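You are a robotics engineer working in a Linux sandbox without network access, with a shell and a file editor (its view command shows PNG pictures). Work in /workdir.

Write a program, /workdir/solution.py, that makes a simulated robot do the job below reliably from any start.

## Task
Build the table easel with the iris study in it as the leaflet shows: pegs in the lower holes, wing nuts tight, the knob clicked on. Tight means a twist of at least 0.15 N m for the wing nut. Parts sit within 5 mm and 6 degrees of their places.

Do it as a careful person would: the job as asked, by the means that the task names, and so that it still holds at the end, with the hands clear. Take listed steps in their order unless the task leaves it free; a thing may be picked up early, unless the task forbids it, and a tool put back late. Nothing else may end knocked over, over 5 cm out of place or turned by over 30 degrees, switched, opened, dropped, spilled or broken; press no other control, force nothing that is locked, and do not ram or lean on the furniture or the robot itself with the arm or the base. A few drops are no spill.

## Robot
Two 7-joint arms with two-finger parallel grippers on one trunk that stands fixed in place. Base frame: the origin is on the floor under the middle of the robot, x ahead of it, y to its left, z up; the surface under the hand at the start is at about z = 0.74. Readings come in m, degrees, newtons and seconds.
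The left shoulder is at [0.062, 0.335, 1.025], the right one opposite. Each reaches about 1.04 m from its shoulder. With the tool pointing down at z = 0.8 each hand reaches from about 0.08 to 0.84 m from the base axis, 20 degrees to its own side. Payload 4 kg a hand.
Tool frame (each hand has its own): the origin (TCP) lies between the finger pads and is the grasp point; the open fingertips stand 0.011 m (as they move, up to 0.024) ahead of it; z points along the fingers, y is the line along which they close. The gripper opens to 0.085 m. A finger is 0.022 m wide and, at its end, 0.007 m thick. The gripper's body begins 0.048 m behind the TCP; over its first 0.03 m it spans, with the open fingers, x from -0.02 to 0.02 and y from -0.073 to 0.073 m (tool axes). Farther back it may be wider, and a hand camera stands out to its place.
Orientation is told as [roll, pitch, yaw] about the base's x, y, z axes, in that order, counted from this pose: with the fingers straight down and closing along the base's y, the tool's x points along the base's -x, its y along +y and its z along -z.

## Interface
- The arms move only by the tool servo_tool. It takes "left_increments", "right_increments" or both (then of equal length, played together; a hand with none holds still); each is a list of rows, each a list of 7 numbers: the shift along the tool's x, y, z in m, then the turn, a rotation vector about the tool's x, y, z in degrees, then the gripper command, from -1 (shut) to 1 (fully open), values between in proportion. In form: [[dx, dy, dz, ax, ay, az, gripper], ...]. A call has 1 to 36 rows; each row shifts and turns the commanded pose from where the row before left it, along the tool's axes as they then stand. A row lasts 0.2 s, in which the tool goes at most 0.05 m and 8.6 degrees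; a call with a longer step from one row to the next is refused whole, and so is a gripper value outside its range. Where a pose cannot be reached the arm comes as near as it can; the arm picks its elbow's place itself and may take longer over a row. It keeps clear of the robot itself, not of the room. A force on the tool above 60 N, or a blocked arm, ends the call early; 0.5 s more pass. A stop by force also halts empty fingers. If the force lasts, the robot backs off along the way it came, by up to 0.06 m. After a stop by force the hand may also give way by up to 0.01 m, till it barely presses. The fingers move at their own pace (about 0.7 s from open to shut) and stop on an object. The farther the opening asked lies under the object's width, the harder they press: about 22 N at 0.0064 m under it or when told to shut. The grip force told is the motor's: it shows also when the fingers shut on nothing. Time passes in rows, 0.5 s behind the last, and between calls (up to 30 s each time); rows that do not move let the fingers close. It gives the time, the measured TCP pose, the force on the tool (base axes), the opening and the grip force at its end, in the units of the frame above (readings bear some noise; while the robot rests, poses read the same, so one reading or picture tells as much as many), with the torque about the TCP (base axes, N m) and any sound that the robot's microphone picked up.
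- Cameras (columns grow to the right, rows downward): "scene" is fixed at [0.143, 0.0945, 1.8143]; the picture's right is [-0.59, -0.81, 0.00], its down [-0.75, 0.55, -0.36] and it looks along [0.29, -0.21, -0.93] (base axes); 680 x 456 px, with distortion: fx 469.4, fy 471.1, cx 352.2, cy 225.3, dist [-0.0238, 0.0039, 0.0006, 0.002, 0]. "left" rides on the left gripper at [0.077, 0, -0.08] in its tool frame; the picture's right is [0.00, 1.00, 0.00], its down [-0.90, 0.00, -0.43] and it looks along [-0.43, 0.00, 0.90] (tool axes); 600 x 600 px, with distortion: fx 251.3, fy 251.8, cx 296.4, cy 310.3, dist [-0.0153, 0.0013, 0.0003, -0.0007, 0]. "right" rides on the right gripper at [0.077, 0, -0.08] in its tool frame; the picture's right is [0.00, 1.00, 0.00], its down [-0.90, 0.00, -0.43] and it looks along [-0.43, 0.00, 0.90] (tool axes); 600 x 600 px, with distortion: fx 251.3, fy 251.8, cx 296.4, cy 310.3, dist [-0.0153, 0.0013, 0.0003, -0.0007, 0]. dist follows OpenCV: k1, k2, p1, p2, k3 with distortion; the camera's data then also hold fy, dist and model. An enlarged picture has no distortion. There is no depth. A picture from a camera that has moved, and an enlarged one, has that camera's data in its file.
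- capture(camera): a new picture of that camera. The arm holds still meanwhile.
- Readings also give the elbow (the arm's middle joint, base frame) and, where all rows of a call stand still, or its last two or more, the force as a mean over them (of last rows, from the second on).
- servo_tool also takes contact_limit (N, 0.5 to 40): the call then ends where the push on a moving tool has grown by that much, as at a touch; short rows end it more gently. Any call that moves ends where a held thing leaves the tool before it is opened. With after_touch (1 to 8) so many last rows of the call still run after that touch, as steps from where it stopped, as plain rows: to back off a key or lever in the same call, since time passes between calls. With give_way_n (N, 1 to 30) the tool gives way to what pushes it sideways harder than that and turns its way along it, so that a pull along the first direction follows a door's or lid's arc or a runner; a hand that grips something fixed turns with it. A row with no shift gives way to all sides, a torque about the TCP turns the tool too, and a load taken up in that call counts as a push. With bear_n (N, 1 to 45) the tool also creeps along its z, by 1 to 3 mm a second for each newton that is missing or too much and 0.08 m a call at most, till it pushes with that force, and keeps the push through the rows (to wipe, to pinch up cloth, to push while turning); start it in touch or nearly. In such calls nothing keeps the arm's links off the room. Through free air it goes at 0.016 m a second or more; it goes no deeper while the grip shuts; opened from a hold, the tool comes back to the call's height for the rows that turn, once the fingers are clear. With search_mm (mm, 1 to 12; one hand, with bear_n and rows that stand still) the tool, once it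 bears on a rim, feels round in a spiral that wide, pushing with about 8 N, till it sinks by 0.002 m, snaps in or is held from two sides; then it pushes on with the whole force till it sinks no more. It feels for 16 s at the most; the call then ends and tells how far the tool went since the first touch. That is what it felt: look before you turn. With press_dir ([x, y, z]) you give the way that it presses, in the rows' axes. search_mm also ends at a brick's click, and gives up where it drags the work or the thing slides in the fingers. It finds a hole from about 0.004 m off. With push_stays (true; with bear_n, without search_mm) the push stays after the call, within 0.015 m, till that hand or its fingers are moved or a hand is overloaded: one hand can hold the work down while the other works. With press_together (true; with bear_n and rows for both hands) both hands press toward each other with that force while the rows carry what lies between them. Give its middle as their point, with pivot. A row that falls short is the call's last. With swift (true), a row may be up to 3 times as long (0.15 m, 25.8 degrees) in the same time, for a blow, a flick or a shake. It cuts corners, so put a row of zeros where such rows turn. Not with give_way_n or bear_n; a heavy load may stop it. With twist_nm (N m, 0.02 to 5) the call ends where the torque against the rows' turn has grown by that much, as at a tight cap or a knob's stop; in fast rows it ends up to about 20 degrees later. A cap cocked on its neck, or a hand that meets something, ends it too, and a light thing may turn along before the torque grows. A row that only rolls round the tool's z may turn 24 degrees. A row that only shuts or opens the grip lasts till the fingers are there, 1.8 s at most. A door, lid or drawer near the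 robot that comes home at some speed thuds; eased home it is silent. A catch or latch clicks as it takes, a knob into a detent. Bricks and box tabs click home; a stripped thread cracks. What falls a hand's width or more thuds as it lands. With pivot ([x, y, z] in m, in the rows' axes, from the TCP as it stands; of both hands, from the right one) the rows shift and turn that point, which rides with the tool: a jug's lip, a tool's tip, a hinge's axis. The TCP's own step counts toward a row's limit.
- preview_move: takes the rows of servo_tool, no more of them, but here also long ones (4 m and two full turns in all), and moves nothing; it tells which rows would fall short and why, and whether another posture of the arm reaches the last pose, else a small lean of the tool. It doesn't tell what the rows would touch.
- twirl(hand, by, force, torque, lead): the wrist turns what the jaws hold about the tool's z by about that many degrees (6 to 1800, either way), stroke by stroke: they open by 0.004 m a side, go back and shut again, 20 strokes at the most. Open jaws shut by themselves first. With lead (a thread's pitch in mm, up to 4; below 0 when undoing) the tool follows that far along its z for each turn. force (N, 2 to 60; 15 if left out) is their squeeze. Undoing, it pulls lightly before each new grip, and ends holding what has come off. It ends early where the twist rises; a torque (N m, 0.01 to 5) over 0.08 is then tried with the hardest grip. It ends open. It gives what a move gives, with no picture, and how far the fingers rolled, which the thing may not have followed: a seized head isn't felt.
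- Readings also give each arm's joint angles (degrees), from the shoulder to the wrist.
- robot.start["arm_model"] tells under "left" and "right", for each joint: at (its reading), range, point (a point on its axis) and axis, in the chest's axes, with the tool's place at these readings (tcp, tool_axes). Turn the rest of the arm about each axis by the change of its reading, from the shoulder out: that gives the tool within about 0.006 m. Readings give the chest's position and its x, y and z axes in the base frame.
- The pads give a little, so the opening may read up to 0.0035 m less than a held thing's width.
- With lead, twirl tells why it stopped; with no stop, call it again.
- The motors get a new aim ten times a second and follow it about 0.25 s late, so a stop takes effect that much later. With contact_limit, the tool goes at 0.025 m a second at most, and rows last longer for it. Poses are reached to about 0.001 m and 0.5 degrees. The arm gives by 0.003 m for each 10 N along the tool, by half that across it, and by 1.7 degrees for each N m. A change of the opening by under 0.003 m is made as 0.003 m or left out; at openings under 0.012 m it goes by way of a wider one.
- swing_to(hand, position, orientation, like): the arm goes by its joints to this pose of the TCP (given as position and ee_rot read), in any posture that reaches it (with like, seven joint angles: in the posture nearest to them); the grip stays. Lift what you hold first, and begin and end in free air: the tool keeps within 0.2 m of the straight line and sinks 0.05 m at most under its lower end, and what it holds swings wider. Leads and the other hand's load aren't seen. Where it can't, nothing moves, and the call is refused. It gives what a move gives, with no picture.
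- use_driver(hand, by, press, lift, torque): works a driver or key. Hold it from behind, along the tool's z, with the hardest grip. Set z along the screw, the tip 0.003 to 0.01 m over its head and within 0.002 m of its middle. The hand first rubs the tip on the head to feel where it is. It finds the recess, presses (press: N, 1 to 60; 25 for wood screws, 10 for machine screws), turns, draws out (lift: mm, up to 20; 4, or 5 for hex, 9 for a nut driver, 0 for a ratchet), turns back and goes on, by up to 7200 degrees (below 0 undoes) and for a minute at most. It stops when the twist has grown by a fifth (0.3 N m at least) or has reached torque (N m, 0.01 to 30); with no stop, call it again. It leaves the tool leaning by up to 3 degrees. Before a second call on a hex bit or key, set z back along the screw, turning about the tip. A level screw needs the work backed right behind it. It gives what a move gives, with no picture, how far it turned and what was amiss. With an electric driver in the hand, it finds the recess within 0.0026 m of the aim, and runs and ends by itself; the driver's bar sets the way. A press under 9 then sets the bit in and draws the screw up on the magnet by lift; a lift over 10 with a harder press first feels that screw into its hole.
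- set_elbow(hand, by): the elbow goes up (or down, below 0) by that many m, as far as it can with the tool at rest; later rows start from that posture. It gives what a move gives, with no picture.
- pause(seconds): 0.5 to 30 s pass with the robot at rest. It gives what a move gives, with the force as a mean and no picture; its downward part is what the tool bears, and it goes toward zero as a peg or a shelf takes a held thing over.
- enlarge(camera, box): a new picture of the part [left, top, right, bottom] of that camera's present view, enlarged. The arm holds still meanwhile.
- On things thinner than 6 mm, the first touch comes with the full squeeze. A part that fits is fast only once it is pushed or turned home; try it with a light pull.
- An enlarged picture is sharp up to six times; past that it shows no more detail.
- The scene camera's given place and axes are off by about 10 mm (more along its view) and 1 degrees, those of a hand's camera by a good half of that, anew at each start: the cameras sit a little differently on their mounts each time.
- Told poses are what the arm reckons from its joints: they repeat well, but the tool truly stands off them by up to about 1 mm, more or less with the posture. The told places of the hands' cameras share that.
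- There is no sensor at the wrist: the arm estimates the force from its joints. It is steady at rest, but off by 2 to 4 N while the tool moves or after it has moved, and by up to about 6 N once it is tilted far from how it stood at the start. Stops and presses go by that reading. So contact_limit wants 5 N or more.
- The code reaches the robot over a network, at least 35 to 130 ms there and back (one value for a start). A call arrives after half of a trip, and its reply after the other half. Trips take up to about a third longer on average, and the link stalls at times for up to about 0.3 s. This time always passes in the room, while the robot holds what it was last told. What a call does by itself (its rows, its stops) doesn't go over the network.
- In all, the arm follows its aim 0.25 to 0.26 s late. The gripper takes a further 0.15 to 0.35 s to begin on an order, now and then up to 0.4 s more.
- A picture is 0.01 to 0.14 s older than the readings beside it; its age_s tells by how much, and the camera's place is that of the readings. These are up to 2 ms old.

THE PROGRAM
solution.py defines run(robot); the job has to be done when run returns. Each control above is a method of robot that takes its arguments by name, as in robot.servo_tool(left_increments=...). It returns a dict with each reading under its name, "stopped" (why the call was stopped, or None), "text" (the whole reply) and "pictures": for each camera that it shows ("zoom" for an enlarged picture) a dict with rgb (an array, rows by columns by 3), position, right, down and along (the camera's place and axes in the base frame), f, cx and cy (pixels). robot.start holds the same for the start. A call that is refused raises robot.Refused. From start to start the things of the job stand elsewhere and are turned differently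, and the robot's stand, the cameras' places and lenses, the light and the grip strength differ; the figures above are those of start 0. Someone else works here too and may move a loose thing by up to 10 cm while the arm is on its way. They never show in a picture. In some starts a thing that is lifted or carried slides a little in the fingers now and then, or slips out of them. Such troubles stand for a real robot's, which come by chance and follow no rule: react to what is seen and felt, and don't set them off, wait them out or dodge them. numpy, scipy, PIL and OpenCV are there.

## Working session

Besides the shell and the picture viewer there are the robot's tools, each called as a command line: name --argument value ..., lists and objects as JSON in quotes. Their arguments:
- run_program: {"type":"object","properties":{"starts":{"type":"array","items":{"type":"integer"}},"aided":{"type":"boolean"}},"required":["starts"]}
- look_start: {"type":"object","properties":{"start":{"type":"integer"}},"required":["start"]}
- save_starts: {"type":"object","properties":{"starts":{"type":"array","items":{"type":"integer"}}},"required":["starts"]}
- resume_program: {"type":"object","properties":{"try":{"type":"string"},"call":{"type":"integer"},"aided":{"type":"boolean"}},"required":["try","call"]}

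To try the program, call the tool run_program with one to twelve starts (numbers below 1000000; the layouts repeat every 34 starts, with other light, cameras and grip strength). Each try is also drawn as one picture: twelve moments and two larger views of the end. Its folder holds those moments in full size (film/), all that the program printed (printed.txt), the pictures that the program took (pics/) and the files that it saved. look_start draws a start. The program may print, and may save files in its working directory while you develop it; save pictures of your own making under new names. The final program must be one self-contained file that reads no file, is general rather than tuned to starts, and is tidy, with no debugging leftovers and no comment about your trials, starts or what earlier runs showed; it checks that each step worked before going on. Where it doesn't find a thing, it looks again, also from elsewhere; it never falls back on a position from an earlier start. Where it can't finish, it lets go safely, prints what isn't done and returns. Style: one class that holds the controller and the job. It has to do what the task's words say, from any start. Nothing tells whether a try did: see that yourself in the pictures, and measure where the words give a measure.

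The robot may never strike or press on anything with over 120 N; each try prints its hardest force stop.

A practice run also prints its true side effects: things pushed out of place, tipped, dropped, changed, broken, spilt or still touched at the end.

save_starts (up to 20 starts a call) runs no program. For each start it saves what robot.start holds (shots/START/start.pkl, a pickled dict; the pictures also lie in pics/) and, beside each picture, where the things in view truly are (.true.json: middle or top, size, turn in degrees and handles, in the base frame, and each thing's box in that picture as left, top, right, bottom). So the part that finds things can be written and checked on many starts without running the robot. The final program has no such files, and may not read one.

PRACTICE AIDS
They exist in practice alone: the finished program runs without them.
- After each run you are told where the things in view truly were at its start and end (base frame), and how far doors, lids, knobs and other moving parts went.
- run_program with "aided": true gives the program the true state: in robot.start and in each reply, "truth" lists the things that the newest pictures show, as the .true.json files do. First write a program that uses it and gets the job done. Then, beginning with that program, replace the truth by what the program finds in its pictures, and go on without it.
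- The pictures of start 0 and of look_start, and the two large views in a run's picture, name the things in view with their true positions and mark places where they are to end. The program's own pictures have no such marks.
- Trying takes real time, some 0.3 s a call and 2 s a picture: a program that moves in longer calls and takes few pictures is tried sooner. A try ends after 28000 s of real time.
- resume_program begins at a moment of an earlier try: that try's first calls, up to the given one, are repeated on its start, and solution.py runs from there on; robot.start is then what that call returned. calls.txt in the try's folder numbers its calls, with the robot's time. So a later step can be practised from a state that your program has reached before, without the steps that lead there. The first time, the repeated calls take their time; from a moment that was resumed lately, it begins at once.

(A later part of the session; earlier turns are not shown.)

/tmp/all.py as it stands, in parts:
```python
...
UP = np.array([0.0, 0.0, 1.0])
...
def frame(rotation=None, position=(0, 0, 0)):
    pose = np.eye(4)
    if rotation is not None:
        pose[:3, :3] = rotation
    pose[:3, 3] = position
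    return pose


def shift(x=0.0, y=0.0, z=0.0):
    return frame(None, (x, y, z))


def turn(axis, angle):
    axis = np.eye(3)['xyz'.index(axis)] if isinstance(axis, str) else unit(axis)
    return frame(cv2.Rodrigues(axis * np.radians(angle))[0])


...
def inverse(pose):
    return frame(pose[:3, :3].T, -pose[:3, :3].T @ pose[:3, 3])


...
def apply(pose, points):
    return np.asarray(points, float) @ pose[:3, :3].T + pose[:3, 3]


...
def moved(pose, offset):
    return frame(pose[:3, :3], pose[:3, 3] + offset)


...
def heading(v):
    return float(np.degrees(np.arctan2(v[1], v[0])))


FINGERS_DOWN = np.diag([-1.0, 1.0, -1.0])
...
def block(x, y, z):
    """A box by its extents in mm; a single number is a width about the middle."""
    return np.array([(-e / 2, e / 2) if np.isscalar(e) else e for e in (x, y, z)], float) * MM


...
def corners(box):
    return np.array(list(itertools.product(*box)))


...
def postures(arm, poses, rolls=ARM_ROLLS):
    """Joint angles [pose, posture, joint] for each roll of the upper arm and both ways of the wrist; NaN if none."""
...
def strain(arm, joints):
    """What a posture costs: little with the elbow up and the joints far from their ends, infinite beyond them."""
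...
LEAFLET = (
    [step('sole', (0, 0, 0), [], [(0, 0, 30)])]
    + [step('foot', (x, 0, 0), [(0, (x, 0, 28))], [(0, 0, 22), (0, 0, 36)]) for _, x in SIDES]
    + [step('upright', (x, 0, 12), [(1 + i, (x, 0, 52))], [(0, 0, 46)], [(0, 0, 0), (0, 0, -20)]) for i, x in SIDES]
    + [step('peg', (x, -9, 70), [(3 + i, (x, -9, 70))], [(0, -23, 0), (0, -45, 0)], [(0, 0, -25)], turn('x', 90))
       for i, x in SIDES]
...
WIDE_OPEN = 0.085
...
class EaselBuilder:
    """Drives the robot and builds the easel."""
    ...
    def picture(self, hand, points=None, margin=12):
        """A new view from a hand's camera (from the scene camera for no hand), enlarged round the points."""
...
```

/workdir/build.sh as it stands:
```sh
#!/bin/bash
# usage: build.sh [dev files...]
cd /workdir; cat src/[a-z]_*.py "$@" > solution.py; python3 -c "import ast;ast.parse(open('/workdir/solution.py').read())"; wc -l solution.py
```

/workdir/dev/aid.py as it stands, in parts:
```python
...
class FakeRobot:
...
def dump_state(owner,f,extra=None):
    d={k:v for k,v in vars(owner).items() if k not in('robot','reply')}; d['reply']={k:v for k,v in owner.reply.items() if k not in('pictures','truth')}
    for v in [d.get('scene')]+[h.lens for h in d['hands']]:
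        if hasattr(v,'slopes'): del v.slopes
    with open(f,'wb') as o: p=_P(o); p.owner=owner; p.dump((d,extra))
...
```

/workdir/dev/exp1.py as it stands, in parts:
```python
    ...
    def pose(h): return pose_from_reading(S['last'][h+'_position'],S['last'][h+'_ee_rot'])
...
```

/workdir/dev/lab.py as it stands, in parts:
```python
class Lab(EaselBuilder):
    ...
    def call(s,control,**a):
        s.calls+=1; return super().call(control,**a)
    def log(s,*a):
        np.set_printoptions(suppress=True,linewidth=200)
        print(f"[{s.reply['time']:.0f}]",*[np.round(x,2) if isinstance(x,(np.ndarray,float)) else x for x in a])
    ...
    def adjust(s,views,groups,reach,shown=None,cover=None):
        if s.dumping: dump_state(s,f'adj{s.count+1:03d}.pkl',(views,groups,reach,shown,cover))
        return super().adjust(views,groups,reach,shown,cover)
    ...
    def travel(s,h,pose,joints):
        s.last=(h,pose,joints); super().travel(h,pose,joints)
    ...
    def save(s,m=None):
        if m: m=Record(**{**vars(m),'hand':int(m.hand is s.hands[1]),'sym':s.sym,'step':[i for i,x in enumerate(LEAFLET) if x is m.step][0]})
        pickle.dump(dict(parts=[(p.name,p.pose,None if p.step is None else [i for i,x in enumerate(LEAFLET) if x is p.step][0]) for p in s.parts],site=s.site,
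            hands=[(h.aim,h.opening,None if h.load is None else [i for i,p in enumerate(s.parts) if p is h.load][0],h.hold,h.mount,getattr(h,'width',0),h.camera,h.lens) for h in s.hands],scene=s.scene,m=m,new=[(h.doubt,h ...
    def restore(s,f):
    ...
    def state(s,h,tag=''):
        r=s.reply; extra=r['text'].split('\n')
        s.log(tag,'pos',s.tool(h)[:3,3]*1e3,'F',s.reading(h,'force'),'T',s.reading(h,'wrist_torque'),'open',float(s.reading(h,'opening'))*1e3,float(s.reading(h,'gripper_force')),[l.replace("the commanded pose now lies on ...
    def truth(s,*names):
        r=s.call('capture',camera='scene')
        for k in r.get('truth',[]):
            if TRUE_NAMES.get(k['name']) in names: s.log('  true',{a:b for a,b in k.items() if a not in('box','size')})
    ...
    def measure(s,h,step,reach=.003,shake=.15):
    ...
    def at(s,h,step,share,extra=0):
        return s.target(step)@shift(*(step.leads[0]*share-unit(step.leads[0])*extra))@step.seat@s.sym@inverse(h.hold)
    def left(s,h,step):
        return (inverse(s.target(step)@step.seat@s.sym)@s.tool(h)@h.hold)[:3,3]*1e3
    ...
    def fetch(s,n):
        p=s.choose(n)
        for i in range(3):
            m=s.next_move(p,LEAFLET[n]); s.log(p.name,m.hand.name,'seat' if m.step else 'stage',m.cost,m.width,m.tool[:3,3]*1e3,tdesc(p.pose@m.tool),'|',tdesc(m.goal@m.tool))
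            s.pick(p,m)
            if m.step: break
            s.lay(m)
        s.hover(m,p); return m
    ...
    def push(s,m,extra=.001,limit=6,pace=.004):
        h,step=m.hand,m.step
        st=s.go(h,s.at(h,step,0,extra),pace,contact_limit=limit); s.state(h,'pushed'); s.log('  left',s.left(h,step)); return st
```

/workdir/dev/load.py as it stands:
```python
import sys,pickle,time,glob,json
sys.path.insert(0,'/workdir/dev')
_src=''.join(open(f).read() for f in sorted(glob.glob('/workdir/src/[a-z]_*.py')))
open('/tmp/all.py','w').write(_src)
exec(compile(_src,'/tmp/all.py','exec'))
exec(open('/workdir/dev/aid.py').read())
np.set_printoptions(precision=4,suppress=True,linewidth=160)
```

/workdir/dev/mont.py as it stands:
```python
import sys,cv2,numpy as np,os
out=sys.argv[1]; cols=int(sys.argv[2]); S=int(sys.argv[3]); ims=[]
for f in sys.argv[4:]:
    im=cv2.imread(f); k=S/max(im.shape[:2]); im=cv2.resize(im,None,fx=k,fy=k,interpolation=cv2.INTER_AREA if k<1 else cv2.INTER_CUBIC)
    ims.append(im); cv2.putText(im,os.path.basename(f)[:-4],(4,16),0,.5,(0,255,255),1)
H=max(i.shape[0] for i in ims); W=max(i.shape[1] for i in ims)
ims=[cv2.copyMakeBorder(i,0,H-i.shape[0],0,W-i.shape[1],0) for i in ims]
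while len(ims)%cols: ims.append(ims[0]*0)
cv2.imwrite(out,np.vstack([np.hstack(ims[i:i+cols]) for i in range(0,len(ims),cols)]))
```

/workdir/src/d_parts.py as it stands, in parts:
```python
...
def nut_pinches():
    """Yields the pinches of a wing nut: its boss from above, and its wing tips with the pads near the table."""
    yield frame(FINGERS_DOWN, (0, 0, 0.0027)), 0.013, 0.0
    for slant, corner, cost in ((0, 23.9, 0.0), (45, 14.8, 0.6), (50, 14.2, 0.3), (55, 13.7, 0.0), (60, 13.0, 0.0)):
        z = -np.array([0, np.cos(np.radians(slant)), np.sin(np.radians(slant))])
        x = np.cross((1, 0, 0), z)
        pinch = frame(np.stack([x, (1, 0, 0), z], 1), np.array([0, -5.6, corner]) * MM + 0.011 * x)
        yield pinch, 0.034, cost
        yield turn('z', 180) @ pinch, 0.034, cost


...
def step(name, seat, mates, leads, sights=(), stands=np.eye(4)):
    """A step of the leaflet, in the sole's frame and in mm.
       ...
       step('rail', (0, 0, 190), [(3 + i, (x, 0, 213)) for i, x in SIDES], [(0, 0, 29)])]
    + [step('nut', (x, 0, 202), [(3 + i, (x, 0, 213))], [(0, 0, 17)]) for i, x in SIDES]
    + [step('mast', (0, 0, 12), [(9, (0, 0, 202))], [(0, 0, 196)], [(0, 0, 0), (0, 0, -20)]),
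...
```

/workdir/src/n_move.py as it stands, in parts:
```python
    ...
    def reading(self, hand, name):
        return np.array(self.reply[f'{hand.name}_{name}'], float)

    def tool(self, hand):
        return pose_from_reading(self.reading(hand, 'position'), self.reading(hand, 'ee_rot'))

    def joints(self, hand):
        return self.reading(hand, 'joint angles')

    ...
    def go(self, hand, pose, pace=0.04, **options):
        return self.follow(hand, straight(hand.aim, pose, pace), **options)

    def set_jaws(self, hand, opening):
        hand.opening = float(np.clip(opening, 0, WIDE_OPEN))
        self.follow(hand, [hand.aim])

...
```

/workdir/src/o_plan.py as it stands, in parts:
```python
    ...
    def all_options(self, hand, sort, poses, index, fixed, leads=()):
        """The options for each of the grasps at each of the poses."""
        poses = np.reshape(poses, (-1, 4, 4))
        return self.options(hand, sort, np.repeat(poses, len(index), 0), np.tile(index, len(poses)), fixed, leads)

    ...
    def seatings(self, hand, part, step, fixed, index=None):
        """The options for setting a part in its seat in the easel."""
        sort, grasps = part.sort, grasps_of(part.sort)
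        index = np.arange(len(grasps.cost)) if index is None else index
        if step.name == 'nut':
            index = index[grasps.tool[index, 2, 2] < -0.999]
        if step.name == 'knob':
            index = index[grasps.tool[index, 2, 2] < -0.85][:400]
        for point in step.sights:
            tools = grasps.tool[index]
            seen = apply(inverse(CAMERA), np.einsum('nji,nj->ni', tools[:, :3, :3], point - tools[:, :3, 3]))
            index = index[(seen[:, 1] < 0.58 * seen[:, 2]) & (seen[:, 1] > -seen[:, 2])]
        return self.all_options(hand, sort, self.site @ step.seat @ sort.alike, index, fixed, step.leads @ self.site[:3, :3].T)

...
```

```bash
cd /workdir && cat runs/027_start0/printed.txt | head -20; ls runs/027_start0 runs/027_start0/pics; python3 dev/mont.py /tmp/m.png 3 500 runs/027_start0/fit*.png
```

```text
resumed keys ['stopped', 'text', 'time', 'chest position', 'chest axes', 'taken', 'truth', 'pictures', 'arm_model']
[488] nut left stage 4.61 0.03 [ 0.   17.42 12.9 ] (0.282,-0.156,0.764) tilt 0 dir -162 camup 0.0 | (0.476,0.059,0.764) tilt 0 dir -170 camup 0.0
[499] look nut [ 0.2  -0.54  0.14 11.59] 154 0.9
[503] grip pos [ 282.8 -156.4  763.9] F [-0.7  0.9  0.6] T [-0.06 -0.14  0.06] open 34.0 21.6 []
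[505] lifted pos [ 282.7 -156.3  833.9] F [ 1.   0.4 -1.9] T [ 0.03  0.18 -0.12] open 34.0 21.9 []
[505] lifted [ -0.31  -0.3   -0.37  11.45  -4.31 -15.62] 0.79 34.0
[510] turned [-0.07 -0.    0.26 -3.54  5.01  2.2 ] 0.73 34.0
[514] laid pos [476.5  59.7 763.9] F [ 0.5 -0.4 -0.3] T [0.01 0.04 0.08] open 34.0 21.8 []
[517]   true {'name': 'wing nut', 'centre': [0.699, 0.079, 0.746], 'yaw': -160.0, 'tilt': 90, 'foot_top_z': [0.735, 0.757]}
[517]   true {'name': 'wing nut', 'centre': [0.479, 0.062, 0.746], 'yaw': -81.0, 'tilt': 90, 'foot_top_z': [0.735, 0.757]}
[517] nut left stage 3.36 0.03 [ 0.   16.62 26.25] (0.463,0.057,0.763) tilt 55 dir 10 camup 0.8 | (0.464,0.057,0.766) tilt 35 dir 10 camup -0.6
[526] look nut [-2.01  2.02 -0.09 20.92] 151 0.64
[532] grip pos [461.5  59.3 763.2] F [-0.2  0.7 -0.7] T [ 0.   -0.33 -0.12] open 8.4 21.3 ['stopped in row 1 (left hand): the held thing left the tool; the commanded pose is now the measured one']
[533] lifted pos [461.   59.3 833.6] F [-0.7 -0.4  0.2] T [ 0.03 -0.17 -0.11] open 8.4 20.9 []
[533] lifted [-0.07  0.   -0.04  0.08  0.84 -0.06] 0.03 8.4
Traceback (most recent call last):
  File "solution.py", line 814, in swing
    self.call('swing_to', hand=hand.name, position=pose[:3, 3].tolist(), orientation=angles_of(pose),
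    ~~~~~~~~~^^^^^^^^^^^^^^^^^^^^^^^^^^^^^^^^^^^^^^^^^^^^^^^^^^^^^^^^^^^^^^^^^^^^^^^^^^^^^^^^^^^^^^^^
runs/027_start0:
calls.txt
crash.pkl
film
film.png
fit001.png
fit002.png
fit003.png
fit004.png
fit005.png
pics
printed.txt
solution.py

runs/027_start0/pics:
364_right.json
364_right.png
367_zoom.json
367_zoom.png
372_zoom.json
372_zoom.png
374_zoom.json
374_zoom.png
381_scene.json
381_scene.png
384_zoom.json
384_zoom.png
389_zoom.json
389_zoom.png
```

View /tmp/m.png

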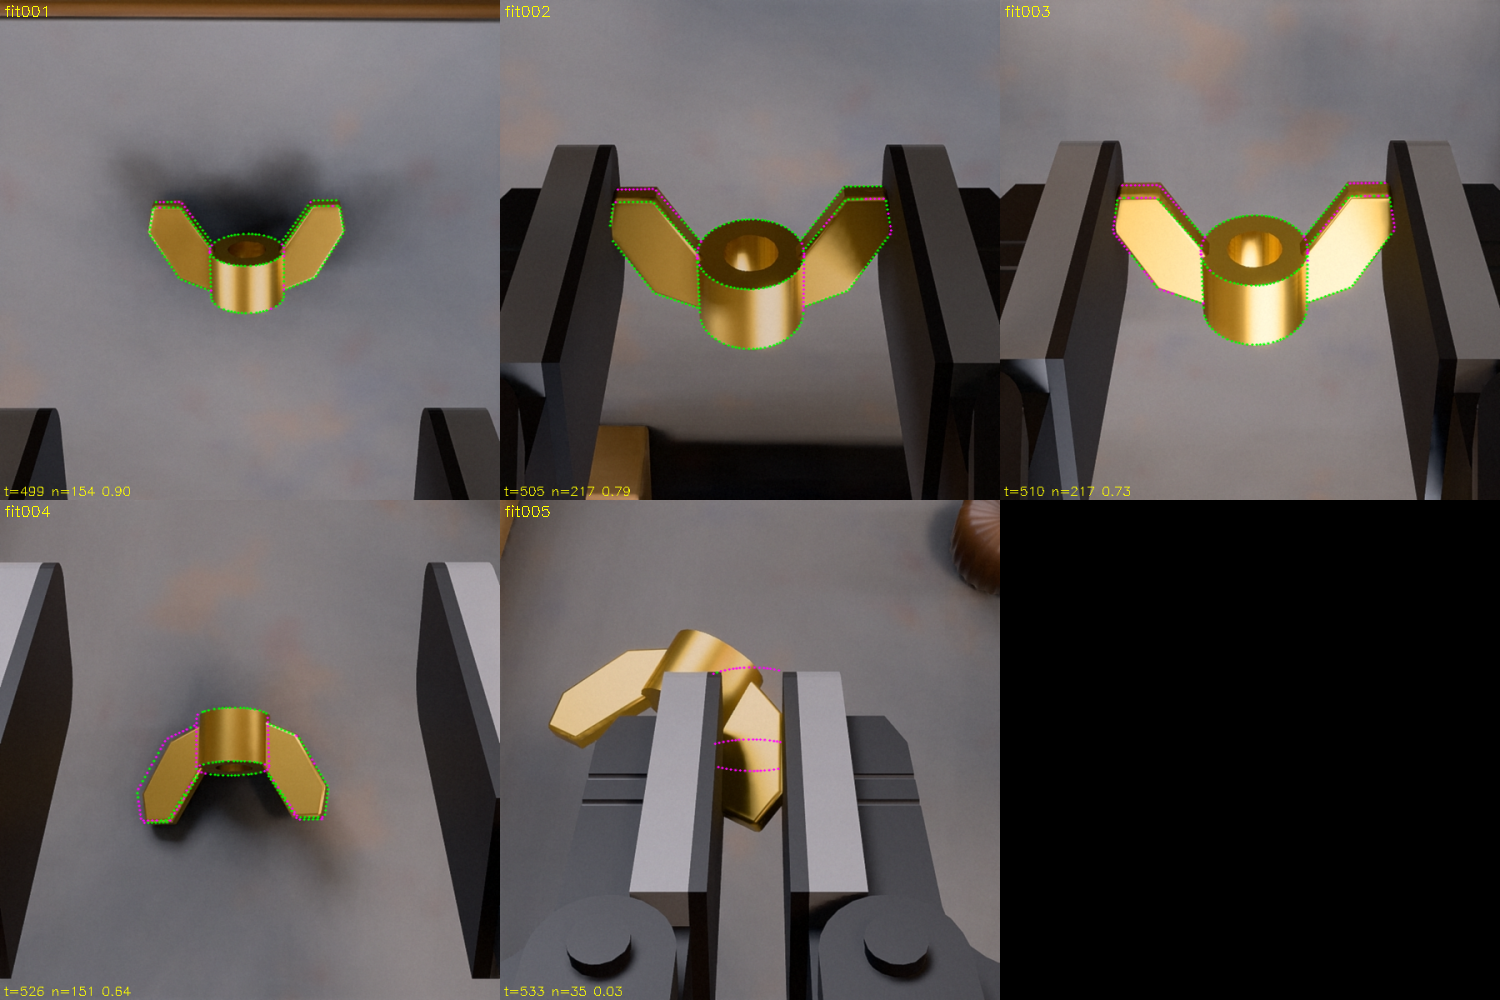

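```bash
cd /workdir && python3 - <<'EOF'
s=open('src/d_parts.py').read()
s=s.replace("for slant, corner, cost in ((0, 23.9, 0.0), (45, 14.8, 0.6), (50, 14.2, 0.3), (55, 13.7, 0.0), (60, 13.0, 0.0)):","for slant, corner, cost in ((0, 23.9, 0.0),):")
open('src/d_parts.py','w').write(s)
s=open('src/o_plan.py').read()
s=s.replace("""        if step.name == 'nut':
            index = index[grasps.tool[index, 2, 2] < -0.999]
""","""        if step.name == 'nut':
            index = index[grasps.tool[index, 2, 0] > -0.5]
""")
s=s.replace("        return self.all_options(hand, sort, self.site @ step.seat @ sort.alike, index, fixed, step.leads @ self.site[:3, :3].T)",
"""        turns = np.array([turn('z', a) for a in range(0, 360, 15)]) if step.name == 'nut' else sort.alike
        return self.all_options(hand, sort, self.site @ step.seat @ turns, index, fixed, step.leads @ self.site[:3, :3].T)""")
open('src/o_plan.py','w').write(s)
s=open('src/d_parts.py').read()
s=s.replace("[step('nut', (x, 0, 202), [(3 + i, (x, 0, 213))], [(0, 0, 17)])","[step('nut', (x, 0, 210), [(3 + i, (x, 0, 213))], [(0, 0, 10), (0, 0, 35)])")
open('src/d_parts.py','w').write(s)
EOF
cat > dev/t1.py <<'EOF'

def run(robot):
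    s=Lab(robot); s.restore((23,315)); s.dumping=False
    try: body(s)
    except Exception:
        dump_state(s,'crash.pkl',s.last); raise
def body(s):
    m=s.fetch(10); s.save(m)
    h=m.hand
    s.measure(h,m.step); s.go(h,s.at(h,m.step,1)); s.log(s.left(h,m.step))
    s.push(m,extra=.006); s.picture(h,apply(h.load.pose,corners(block(50,50,50))))
    s.save(m)
EOF
./build.sh dev/aid.py dev/lab.py dev/t1.py
```

```text
1471 solution.py
```

resume_program --try "023_start0" --call 315 --aided true

```text
start 0: the program ran to its end; ended at 516 s after 15 calls; force stops 0; side effects: easel nut1 is still touched; picture: runs/028_start0/film.png
truly, at the start (base frame, m): weighted easel sole middle [0.485, -0.125, 0.754], turned -90.0 degrees; easel foot middle [0.414, 0.034, 0.766], turned 82.0 degrees; easel upright middle [0.514, 0.099, 0.749], turned -90.0 degrees; ledge peg middle [0.286, -0.081, 0.747], turned -109.0 degrees; easel foot middle [0.636, -0.227, 0.766], turned -174.0 degrees; easel upright middle [0.473, -0.322, 0.749], turned -108.0 degrees; ledge peg middle [0.331, -0.154, 0.747], turned -92.0 degrees; picture ledge middle [0.597, -0.527, 0.748], turned -55.0 degrees; top rail middle [0.325, -0.37, 0.746], turned 79.0 degrees; easel mast middle [0.487, 0.135, 0.752], turned -178.0 degrees; iris study middle [0.635, -0.021, 0.819], turned -99.0 degrees; picture clamp middle [0.386, -0.092, 0.749], turned -3.0 degrees; brush trough middle [0.468, 0.185, 0.748], turned 178.0 degrees; wing nut middle [0.553, -0.205, 0.746], turned -150.0 degrees; wing nut middle [0.286, -0.156, 0.746], turned -89.0 degrees; mast knob middle [0.42, -0.214, 0.748], turned -109.0 degrees
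truly, at the end (base frame, m): weighted easel sole middle [0.486, -0.125, 0.754], turned -90.0 degrees; easel foot middle [0.481, -0.054, 0.766], turned -90.0 degrees; easel upright middle [0.485, -0.054, 0.853], turned -90.0 degrees; easel foot middle [0.482, -0.194, 0.766], turned -90.0 degrees; easel upright middle [0.486, -0.194, 0.853], turned -90.0 degrees; picture ledge middle [0.475, -0.124, 0.824], turned -89.0 degrees; top rail middle [0.486, -0.124, 0.936], turned 91.0 degrees; easel mast middle [0.487, 0.135, 0.752], turned -178.0 degrees; iris study middle [0.635, -0.021, 0.819], turned -99.0 degrees; picture clamp middle [0.34, -0.019, 0.749], turned 0.0 degrees; brush trough middle [0.42, -0.125, 0.768], turned 91.0 degrees; wing nut middle [0.699, 0.079, 0.746], turned -160.0 degrees; wing nut middle [0.485, -0.055, 0.957], turned -29.0 degrees; mast knob middle [0.559, 0.022, 0.748], turned -80.0 degrees; picture rack middle [0.635, -0.021, 0.752], turned -99.0 degrees; easel leaflet middle [0.819, -0.296, 0.873], turned -94.0 degrees
resumed keys ['stopped', 'text', 'time', 'chest position', 'chest axes', 'taken', 'truth', 'pictures', 'arm_model']
[488] nut left seat 1.49 0.03 [ 0.   17.42 12.9 ] (0.282,-0.156,0.764) tilt 0 dir -162 camup 0.0 | (0.494,-0.040,0.963) tilt 90 dir -120 camup 1.0
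[498] look nut [-0.12 -0.4   0.12 13.78] 154 0.88
[504] grip pos [ 282.6 -156.3  764.3] F [-0.7  0.2  0.6] T [ 0.   -0.15  0.06] open 34.0 22.0 []
[505] lifted pos [ 282.5 -155.8  834.3] F [ 0.8  0.7 -1.2] T [-0.09  0.18 -0.14] open 34.0 22.7 []
[511] measure nut [-0.81 -0.16 -0.15  3.32 18.43 -0.43 -1.17 -0.02 -0.14 -1.2  -0.42  8.56] [('nut', 114, 0.84), ('upr', 24, 0.88), ('upr', 23, 0.91), ('led', 39, 0.9), ('rai', 263, 0.91), ('tro', 22, 1.0)] cpu 0.2
[511]    mates [[-0.94, 0.21, -8.93]]
[512] saved 326
[512] measure nut [ 0.02  0.04  0.11  0.93  0.5   0.22  0.06 -0.18 -0.09 -0.19 -0.13 -0.02] [('nut', 114, 0.82), ('upr', 25, 0.76), ('upr', 21, 0.86), ('led', 42, 0.81), ('rai', 266, 0.91), ('tro', 22, 1.0)] cpu 0.2
[512]    mates [[-0.41, -0.11, -10.41]]
[514] [-0.61 -0.25  9.91]
[516] pushed pos [493.  -39.5 960.7] F [-2.3  1.1 -1.1] T [-0.25  0.01  0.28] open 34.0 21.7 ['stopped in row 5 (left hand): touch; ']
[516]   left [-0.54 -0.84 -2.09]
[516] saved 330
```

```bash
cd /workdir && ls runs/028_start0/pics; python3 dev/mont.py /tmp/m.png 3 600 runs/028_start0/fit00[23].png $(ls runs/028_start0/pics/*zoom.png | tail -1)
```

```text
364_right.json
364_right.png
367_zoom.json
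367_zoom.png
374_zoom.json
374_zoom.png
376_zoom.json
376_zoom.png
380_zoom.json
380_zoom.png
```

View /tmp/m.png

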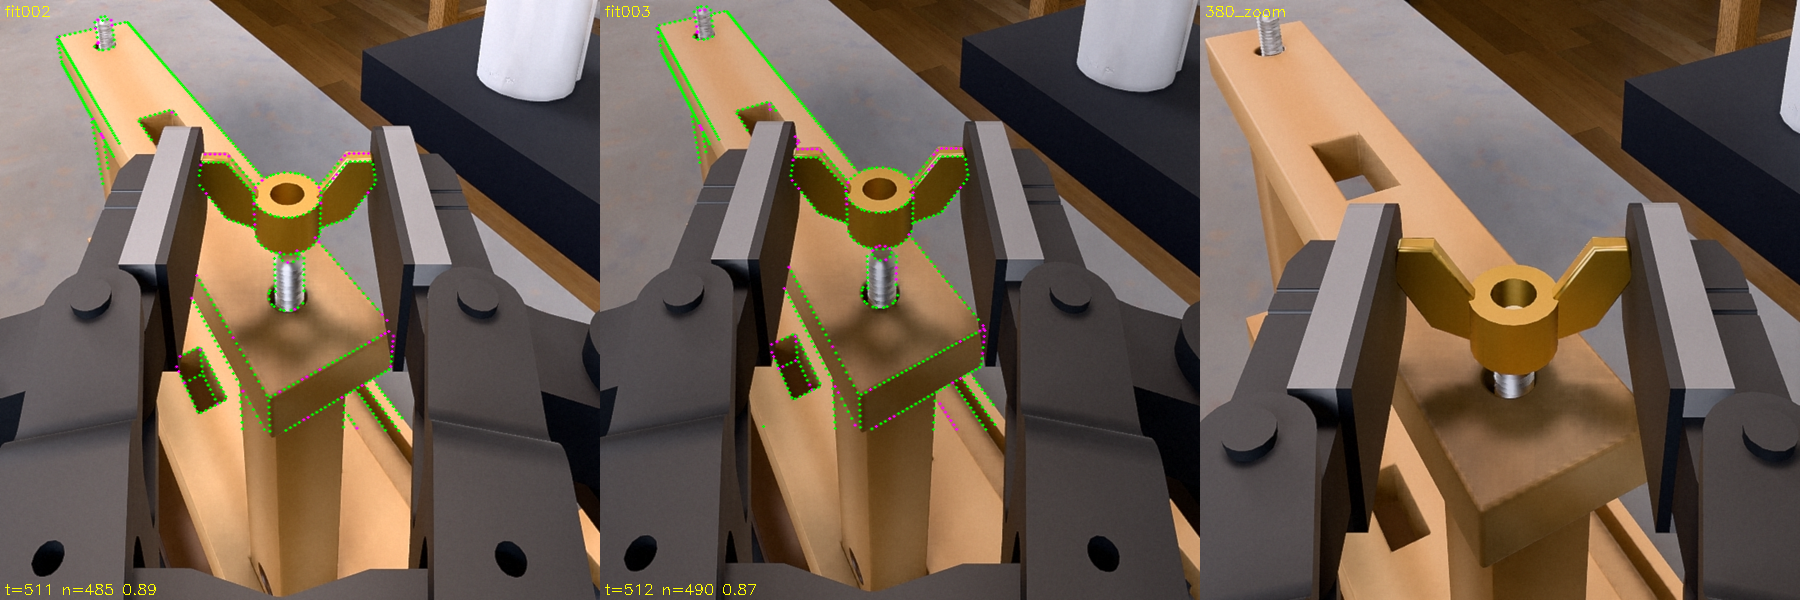

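```bash
cd /workdir && python3 -c "
exec(open('/workdir/dev/load.py').read())
s=EaselBuilder(FakeRobot(0)); print(s.hands[0].arm.range, s.hands[0].arm.signs)
" && cat > dev/t1.py <<'EOF'

def run(robot):
    s=Lab(robot); s.restore((28,330)); s.dumping=False
    try: body(s)
    except Exception:
        dump_state(s,'crash.pkl',s.last); raise
def see(s,h,p,tag,yaw=5):
    v=s.picture(h,apply(p.pose,corners(block(70,70,(-20,30)))))
    r=s.adjust([v],[([p],p.pose,(.5,.5,1.5,1,1,yaw)),(list(s.built.values()),s.site,(1.5,1.5,.5,.1,.1,.5))],.003)
    for q in s.built.values(): q.pose=r.poses[id(q)]
    s.site=s.built[0].pose
    d=inverse(s.built[9].pose)@p.pose
    s.log(tag,d[:3,3]*1e3,'yaw',heading(p.pose[:3,0]),'tilt',np.degrees(np.arccos(p.pose[2,2])),r.seen[id(p)],'site',s.site[:3,3]*1e3,heading(s.site[:3,0]))
def roll(s,h,by,pace=24,**o):
    n=int(np.ceil(abs(by)/pace)); g=2*h.opening/WIDE_OPEN-1
    r=s.call('servo_tool',**{f'{h.name}_increments':[[0,0,0,0,0,by/n,g]]*n},**o)
    h.aim=h.aim@turn('z',by) if not r['stopped'] else s.tool(h)
    s.state(h,f'roll {by}'); s.log('   ',s.joints(h),heading(s.tool(h)[:3,0]))
    return r['stopped']
def body(s):
    m=s.m; h=m.hand; p=h.load
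    p.pose=s.tool(h)@h.hold; h.load=None; s.set_jaws(h,.044); p.step=LEAFLET[10]; s.built[10]=p
    see(s,h,p,'released')
    s.go(h,moved(h.aim,.05*UP),.015); see(s,h,p,'above')
    T=frame(turn('z',heading(p.pose[:3,0]))[:3,:3]@FINGERS_DOWN,p.pose[:3,3]); T[2,3]=s.site[2,3]+.2045+.0243
    Ts=np.array([moved(T@turn('z',a),.04*UP) for a in (0,180)]); Q=postures(h.arm,Ts)
    c=strain(h.arm,Q)+np.abs(np.nan_to_num(Q)-s.joints(h)).max(2)/150; i,k=np.unravel_index(c.argmin(),c.shape)
    s.travel(h,Ts[i],Q[i,k]); see(s,h,p,'top'); s.log(s.joints(h))
    T=Ts[i]; T[:3,3]=(*p.pose[:2,3],s.site[2,3]+.2045+.0243)
    s.go(h,T,.01,contact_limit=6); s.state(h,'down'); see(s,h,p,'down'); s.save(m)
    roll(s,h,-30); roll(s,h,30)
EOF
./build.sh dev/aid.py dev/lab.py dev/t1.py
```

```text
[[-175.  175.]
 [-126.  126.]
 [-175.  175.]
 [   2.  145.]
 [-175.  175.]
 [-117.  117.]
 [-175.  175.]] [-1.  1.  1.  1.  1.  1.  1.]
1490 solution.py
```

resume_program --try "028_start0" --call 330 --aided true

```text
start 0: the program ran to its end; ended at 529 s after 10 calls; force stops 0; side effects: none; picture: runs/029_start0/film.png
truly, at the start (base frame, m): weighted easel sole middle [0.485, -0.125, 0.754], turned -90.0 degrees; easel foot middle [0.414, 0.034, 0.766], turned 82.0 degrees; easel upright middle [0.514, 0.099, 0.749], turned -90.0 degrees; ledge peg middle [0.286, -0.081, 0.747], turned -109.0 degrees; easel foot middle [0.636, -0.227, 0.766], turned -174.0 degrees; easel upright middle [0.473, -0.322, 0.749], turned -108.0 degrees; ledge peg middle [0.331, -0.154, 0.747], turned -92.0 degrees; picture ledge middle [0.597, -0.527, 0.748], turned -55.0 degrees; top rail middle [0.325, -0.37, 0.746], turned 79.0 degrees; easel mast middle [0.487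, 0.135, 0.752], turned -178.0 degrees; iris study middle [0.635, -0.021, 0.819], turned -99.0 degrees; picture clamp middle [0.386, -0.092, 0.749], turned -3.0 degrees; brush trough middle [0.468, 0.185, 0.748], turned 178.0 degrees; wing nut middle [0.553, -0.205, 0.746], turned -150.0 degrees; wing nut middle [0.286, -0.156, 0.746], turned -89.0 degrees; mast knob middle [0.42, -0.214, 0.748], turned -109.0 degrees
truly, at the end (base frame, m): weighted easel sole middle [0.486, -0.125, 0.754], turned -90.0 degrees; easel foot middle [0.481, -0.054, 0.766], turned -90.0 degrees; easel upright middle [0.486, -0.054, 0.853], turned -90.0 degrees; easel foot middle [0.482, -0.194, 0.766], turned -90.0 degrees; easel upright middle [0.487, -0.194, 0.852], turned -90.0 degrees; picture ledge middle [0.475, -0.124, 0.824], turned -90.0 degrees; top rail middle [0.487, -0.124, 0.936], turned 90.0 degrees; easel mast middle [0.487, 0.135, 0.752], turned -178.0 degrees; iris study middle [0.635, -0.021, 0.819], turned -99.0 degrees; picture clamp middle [0.34, -0.019, 0.749], turned 0.0 degrees; brush trough middle [0.42, -0.125, 0.768], turned 91.0 degrees; wing nut middle [0.699, 0.079, 0.746], turned -160.0 degrees; wing nut middle [0.485, -0.054, 0.957], turned -29.0 degrees; mast knob middle [0.559, 0.022, 0.748], turned -80.0 degrees; picture rack middle [0.635, -0.021, 0.752], turned -99.0 degrees; easel leaflet middle [0.819, -0.296, 0.873], turned -94.0 degrees
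resumed keys ['stopped', 'text', 'time', 'chest position', 'chest axes', '3.33 times; it has an f, cx and cy of its own', 'truth', 'pictures', 'arm_model']
[517] released [-69.26  -1.15  17.78] yaw -28.29 tilt 0.88 (111, 0.8018018018018018) site [ 485.48 -125.03  739.87] -89.5
[519] above [-69.33  -0.99  18.02] yaw -28.54 tilt 0.77 (114, 0.8508771929824561) site [ 485.68 -124.28  740.  ] -89.53
[524] top [-69.47  -0.92  17.73] yaw -28.28 tilt 1.06 (87, 0.8275862068965517) site [ 485.3  -125.41  740.63] -89.56
[524] [ 26.9  42.4 -34.8  57.4  22.8  86.  152.9]
[527] down pos [484.8 -54.7 968.2] F [-0.2 -0.1 -0.3] T [-0.03 -0.03  0.16] open 44.4 0.0 []
[527] down [-69.35  -0.73  17.57] yaw -28.18 tilt 0.87 (81, 0.8148148148148148) site [ 485.28 -125.28  740.86] -89.5
[527] saved 338
[528] roll -30 pos [485.3 -55.  969.3] F [-0.1  1.1 -1.3] T [-0.19 -0.05 -0.02] open 44.4 0.1 []
[528]     [ 37.2  40.1  -9.9  63.2   6.5  77.3 132.1] -178.4
[529] roll 30 pos [484.8 -55.4 968.8] F [-0.4  0.4 -1.2] T [ 0.01 -0.1  -0.04] open 44.4 0.0 []
[529]     [ 26.9  43.6 -33.2  62.6  22.6  79.8 151.9] 151.6
```

```bash
cd /workdir && python3 - <<'EOF'
s=open('/workdir/dev/t1.py').read()
s=s[:s.index('def body')].replace('(28,330)','(29,338)')+'''def body(s):
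    m=s.m; h=m.hand; p=s.built[10]
    roll(s,h,-180); see(s,h,p,'back')
    for i in range(2):
        r=s.call('twirl',hand=h.name,by=360,force=15,torque=.25,lead=1); s.state(h,'twirl'); s.log(s.joints(h)); print(r['text'][-700:])
        h.aim=s.tool(h); h.opening=float(s.reading(h,'opening'))
        see(s,h,p,'twirled',30)
'''
open('/workdir/dev/t1.py','w').write(s)
EOF
./build.sh dev/aid.py dev/lab.py dev/t1.py
```

```text
1485 solution.py
```

resume_program --try "029_start0" --call 338 --aided true

```text
start 0: the program ran to its end; ended at 586 s after 6 calls; force stops 0; side effects: none; picture: runs/030_start0/film.png
truly, at the start (base frame, m): weighted easel sole middle [0.485, -0.125, 0.754], turned -90.0 degrees; easel foot middle [0.414, 0.034, 0.766], turned 82.0 degrees; easel upright middle [0.514, 0.099, 0.749], turned -90.0 degrees; ledge peg middle [0.286, -0.081, 0.747], turned -109.0 degrees; easel foot middle [0.636, -0.227, 0.766], turned -174.0 degrees; easel upright middle [0.473, -0.322, 0.749], turned -108.0 degrees; ledge peg middle [0.331, -0.154, 0.747], turned -92.0 degrees; picture ledge middle [0.597, -0.527, 0.748], turned -55.0 degrees; top rail middle [0.325, -0.37, 0.746], turned 79.0 degrees; easel mast middle [0.487, 0.135, 0.752], turned -178.0 degrees; iris study middle [0.635, -0.021, 0.819], turned -99.0 degrees; picture clamp middle [0.386, -0.092, 0.749], turned -3.0 degrees; brush trough middle [0.468, 0.185, 0.748], turned 178.0 degrees; wing nut middle [0.553, -0.205, 0.746], turned -150.0 degrees; wing nut middle [0.286, -0.156, 0.746], turned -89.0 degrees; mast knob middle [0.42, -0.214, 0.748], turned -109.0 degrees
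truly, at the end (base frame, m): weighted easel sole middle [0.486, -0.125, 0.754], turned -90.0 degrees; easel foot middle [0.48, -0.055, 0.766], turned -91.0 degrees; easel upright middle [0.485, -0.055, 0.852], turned -91.0 degrees; easel foot middle [0.482, -0.195, 0.766], turned -89.0 degrees; easel upright middle [0.487, -0.194, 0.852], turned -90.0 degrees; picture ledge middle [0.475, -0.125, 0.824], turned -90.0 degrees; top rail middle [0.487, -0.124, 0.936], turned 91.0 degrees; easel mast middle [0.487, 0.135, 0.752], turned -178.0 degrees; iris study middle [0.635, -0.021, 0.819], turned -99.0 degrees; picture clamp middle [0.34, -0.019, 0.749], turned 0.0 degrees; brush trough middle [0.42, -0.125, 0.768], turned 91.0 degrees; wing nut middle [0.485, -0.055, 0.956], turned 131.0 degrees; mast knob middle [0.559, 0.022, 0.748], turned -80.0 degrees; picture rack middle [0.635, -0.021, 0.752], turned -99.0 degrees; easel leaflet middle [0.819, -0.296, 0.873], turned -94.0 degrees
resumed keys ['stopped', 'text', 'time', 'chest position', 'chest axes', '2.39 times; it has an f, cx and cy of its own', 'truth', 'pictures', 'arm_model']
[530] roll -180 pos [484.7 -55.9 969.2] F [ 0.5  1.8 -1.2] T [-0.18  0.07  0.04] open 44.4 0.0 []
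[530]     [ 68.7  48.7  61.4  65.2 -41.4  87.2  12.8] -28.6
[530] back [-69.67  -1.03  18.03] yaw -29.23 tilt 0.55 (82, 0.7804878048780488) site [ 485.51 -125.93  740.54] -89.25
[563] twirl pos [484.3 -54.6 967.3] F [ 0.8 -0.1 -0.5] T [ 0.14  0.1  -0.09] open 20.0 0.0 ['fingers rolled: 360.0', 'strokes: 4']
[563] [ 55.9  41.1  29.   64.5 -19.2  79.2  -0.7]
 [0.8, -0.1, -0.5]
left_mean force: [0.67, -0.09, -0.61]
left_wrist_torque: [0.14, 0.1, -0.09]
left_opening: 0.02
left_gripper_force: 0.0
left_joint angles: [55.9, 41.1, 29.0, 64.5, -19.2, 79.2, -0.7]
left_elbow: [0.2209, 0.1021, 1.3399]
right_position: [0.33, -0.4702, 1.1202]
right_ee_rot: [0.3, -0.1, -70.1]
right_force: [0.1, -1.1, 0.4]
right_mean force: [0.06, -0.84, 0.41]
right_wrist_torque: [0.13, 0.02, 0.11]
right_opening: 0.0356
right_gripper_force: 0.1
right_joint angles: [35.1, -5.6, 57.7, 95.8, 4.6, 87.0, 132.2]
right_elbow: [0.0351, -0.358, 1.4439]
chest position: [0.0003, 0.0, 1.0248]
chest axes: [[1.0, 0.0, 0.0], [0.0, 1.0, 0.0], [0.0, 0.0, 1.0]]
fingers rolled: 360.0
strokes: 4
[563] twirled [-69.82  -0.98  17.89] yaw -27.19 tilt 0.51 (82, 0.43902439024390244) site [ 485.59 -126.23  740.41] -89.12
[586] twirl pos [485.1 -54.4 966.8] F [-0.6 -1.3 -0.7] T [ 0.19 -0.21  0.02] open 19.2 0.1 ['fingers rolled: 360.0', 'strokes: 3']
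[586] [ 26.7  43.5 -33.   63.   22.3  79.3 152.2]
-1.3, -0.7]
left_mean force: [-0.62, -1.01, -0.57]
left_wrist_torque: [0.19, -0.21, 0.02]
left_opening: 0.0192
left_gripper_force: 0.1
left_joint angles: [26.7, 43.5, -33.0, 63.0, 22.3, 79.3, 152.2]
left_elbow: [0.3189, 0.206, 1.3322]
right_position: [0.33, -0.4702, 1.1202]
right_ee_rot: [0.3, -0.1, -70.1]
right_force: [-0.9, -1.3, 0.5]
right_mean force: [-0.91, -1.19, 0.36]
right_wrist_torque: [0.18, -0.07, 0.13]
right_opening: 0.0356
right_gripper_force: 0.0
right_joint angles: [35.1, -5.6, 57.7, 95.8, 4.6, 87.0, 132.2]
right_elbow: [0.0351, -0.358, 1.4439]
chest position: [0.0003, 0.0, 1.0248]
chest axes: [[1.0, 0.0, 0.0], [0.0, 1.0, 0.0], [0.0, 0.0, 1.0]]
fingers rolled: 360.0
strokes: 3
[586] twirled [-69.68  -0.68  17.81] yaw -27.33 tilt 0.21 (82, 0.45121951219512196) site [ 485.62 -125.44  740.08] -89.36
```

```bash
cd /workdir && python3 - <<'EOF'
s=open('/workdir/dev/t1.py').read()
s=s[:s.index('def body')]+'''def body(s):
    m=s.m; h=m.hand; p=s.built[10]
    roll(s,h,-180)
    for i in range(16):
        s.set_jaws(h,.017)
        st=roll(s,h,180,pace=20,twist_nm=.3)
        s.set_jaws(h,.044)
        if i==0: p.pose=p.pose@turn('z',32)
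        if st: break
        roll(s,h,-180)
        see(s,h,p,'back',10); p.pose=p.pose@shift(0,0,-.0005)
    s.save(m)
'''
s=s.replace("s.state(h,f'roll {by}'); s.log('   ',s.joints(h),heading(s.tool(h)[:3,0]))","if by>0: s.state(h,f'roll {by} {heading(s.tool(h)[:3,0]):.0f}')")
open('/workdir/dev/t1.py','w').write(s)
EOF
./build.sh dev/aid.py dev/lab.py dev/t1.py
```

```text
1490 solution.py
```

resume_program --try "029_start0" --call 338

```text
start 0: the program ran to its end; ended at 649 s after 64 calls; force stops 0; side effects: none; picture: runs/031_start0/film.png
truly, at the start (base frame, m): weighted easel sole middle [0.485, -0.125, 0.754], turned -90.0 degrees; easel foot middle [0.414, 0.034, 0.766], turned 82.0 degrees; easel upright middle [0.514, 0.099, 0.749], turned -90.0 degrees; ledge peg middle [0.286, -0.081, 0.747], turned -109.0 degrees; easel foot middle [0.636, -0.227, 0.766], turned -174.0 degrees; easel upright middle [0.473, -0.322, 0.749], turned -108.0 degrees; ledge peg middle [0.331, -0.154, 0.747], turned -92.0 degrees; picture ledge middle [0.597, -0.527, 0.748], turned -55.0 degrees; top rail middle [0.325, -0.37, 0.746], turned 79.0 degrees; easel mast middle [0.487, 0.135, 0.752], turned -178.0 degrees; iris study middle [0.635, -0.021, 0.819], turned -99.0 degrees; picture clamp middle [0.386, -0.092, 0.749], turned -3.0 degrees; brush trough middle [0.468, 0.185, 0.748], turned 178.0 degrees; wing nut middle [0.553, -0.205, 0.746], turned -150.0 degrees; wing nut middle [0.286, -0.156, 0.746], turned -89.0 degrees; mast knob middle [0.42, -0.214, 0.748], turned -109.0 degrees
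truly, at the end (base frame, m): weighted easel sole middle [0.486, -0.125, 0.754], turned -90.0 degrees; easel foot middle [0.48, -0.055, 0.766], turned -91.0 degrees; easel upright middle [0.485, -0.055, 0.852], turned -92.0 degrees; easel foot middle [0.482, -0.194, 0.766], turned -90.0 degrees; easel upright middle [0.487, -0.194, 0.852], turned -90.0 degrees; picture ledge middle [0.475, -0.125, 0.824], turned -90.0 degrees; top rail middle [0.487, -0.124, 0.936], turned 90.0 degrees; easel mast middle [0.487, 0.135, 0.752], turned -178.0 degrees; iris study middle [0.635, -0.021, 0.819], turned -99.0 degrees; picture clamp middle [0.34, -0.019, 0.749], turned 0.0 degrees; brush trough middle [0.42, -0.125, 0.768], turned 91.0 degrees; wing nut middle [0.699, 0.079, 0.746], turned -160.0 degrees; wing nut middle [0.485, -0.055, 0.951], turned -57.0 degrees; mast knob middle [0.559, 0.022, 0.748], turned -80.0 degrees; picture rack middle [0.635, -0.021, 0.752], turned -99.0 degrees; easel leaflet middle [0.819, -0.296, 0.873], turned -94.0 degrees
open 17.2 0.5 []
[549] back [-69.22  -1.19  17.08] yaw 3.8 tilt 0.76 (88, 0.7727272727272727) site [ 485.58 -126.54  740.77] -89.23
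[555] roll 180 151 pos [484.4 -55.6 969.2] F [-0.2  0.7  1.3] T [-0.03 -0.01 -0.11] open 17.2 0.4 []
[560] back [-69.17  -1.39  16.3 ] yaw 3.46 tilt 0.34 (88, 0.7613636363636364) site [ 485.58 -126.58  740.76] -89.16
[565] roll 180 151 pos [483.4 -56.  968.7] F [0.4 1.4 0.9] T [-0.14  0.01  0.07] open 17.6 0.5 []
[570] back [-68.97  -1.47  15.8 ] yaw 3.88 tilt 0.4 (88, 0.8068181818181818) site [ 485.34 -126.73  740.72] -89.15
[575] roll 180 152 pos [484.5 -55.  969.3] F [ 0.5  1.1 -0.2] T [-0.02  0.11 -0.01] open 17.6 0.3 []
[580] back [-68.96  -1.41  15.47] yaw 4.34 tilt 0.35 (89, 0.8089887640449438) site [ 485.55 -126.94  740.76] -89.13
[584] roll 180 152 pos [484.6 -54.9 969.2] F [0.1 1.4 0.5] T [-0.08 -0.07  0.  ] open 16.8 0.2 []
[589] back [-68.86  -1.26  15.09] yaw 3.22 tilt 0.36 (88, 0.8295454545454546) site [ 485.84 -126.88  740.73] -89.11
[594] roll 180 151 pos [484.9 -55.2 969.5] F [-1.1 -0.3  0.1] T [ 0.06 -0.15 -0.08] open 17.2 0.6 []
[598] back [-68.92  -1.18  14.71] yaw 3.37 tilt 0.12 (88, 0.8068181818181818) site [ 485.73 -126.97  740.8 ] -89.11
[603] roll 180 152 pos [483.9 -55.2 968.7] F [-0.5  0.3 -0.9] T [0.05 0.1  0.  ] open 17.2 0.3 []
[608] back [-68.79  -1.16  14.34] yaw 3.77 tilt 0.07 (90, 0.7777777777777778) site [ 485.68 -126.83  740.62] -89.18
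[613] roll 180 152 pos [484.8 -54.8 968.6] F [-1.3  0.6  0.4] T [ 0.03 -0.23 -0.04] open 17.2 0.1 []
[617] back [-68.9   -1.06  13.99] yaw 3.84 tilt 0.04 (93, 0.7849462365591398) site [ 485.56 -126.98  740.84] -89.14
[622] roll 180 151 pos [484.7 -54.6 969.2] F [1.  0.9 1.2] T [-0.06  0.07 -0.03] open 17.6 0.6 []
[626] back [-68.83  -0.97  13.57] yaw 3.45 tilt 0.11 (88, 0.8181818181818182) site [ 485.59 -126.95  740.9 ] -89.17
[630] roll 180 152 pos [484.8 -55.2 969.5] F [ 0.7  0.8 -0.2] T [-0.04  0.04 -0.09] open 17.6 0.9 []
[635] back [-68.79  -0.98  13.12] yaw 4.02 tilt 0.32 (91, 0.7692307692307693) site [ 485.52 -126.93  740.47] -89.17
[639] roll 180 152 pos [484.5 -55.1 969.1] F [ 1.7 -0.3  0.8] T [0.12 0.28 0.01] open 16.8 0.3 []
[644] back [-68.91  -0.98  12.7 ] yaw 2.87 tilt 0.15 (92, 0.75) site [ 485.68 -126.86  740.55] -89.17
[647] roll 180 -91 pos [484.1 -54.6 967.4] F [ 0.9  1.2 -0.6] T [-0.16  0.15  0.07] open 18.0 1.6 ['stopped in row 4 (left hand): the torque grew by the amount asked; the commanded pose is now the measured one']
[648] saved 402
```

```bash
cd /workdir && tail -9 runs/031_start0/calls.txt; python3 - <<'EOF'
s=open('/workdir/dev/t1.py').read()
s=s[:s.index('def body')].replace('(29,338)','(31,402)')+'''def body(s):
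    m=s.m; h=m.hand; p=s.built[10]; h.aim=s.tool(h); h.opening=.017
    p.pose=p.pose@shift(0,0,.0005)
    for i in range(26):
        r=s.call('servo_tool',**{f'{h.name}_increments':[[0,0,0,0,0,4,2*.017/.085-1]]+[[0,0,0,0,0,0,2*.017/.085-1]]*3})
        s.state(h,f'{heading(s.tool(h)[:3,0]):.1f}')
    s.truth('nut','sole')
'''
open('/workdir/dev/t1.py','w').write(s)
EOF
./build.sh dev/aid.py dev/lab.py dev/t1.py
```

```text
394 634.9 s enlarge
395 636.4 s servo_tool
396 639.4 s servo_tool
397 640.9 s servo_tool
398 643.8 s servo_tool
399 644.0 s enlarge
400 645.4 s servo_tool
401 647.1 s servo_tool
402 648.5 s servo_tool
1485 solution.py
```

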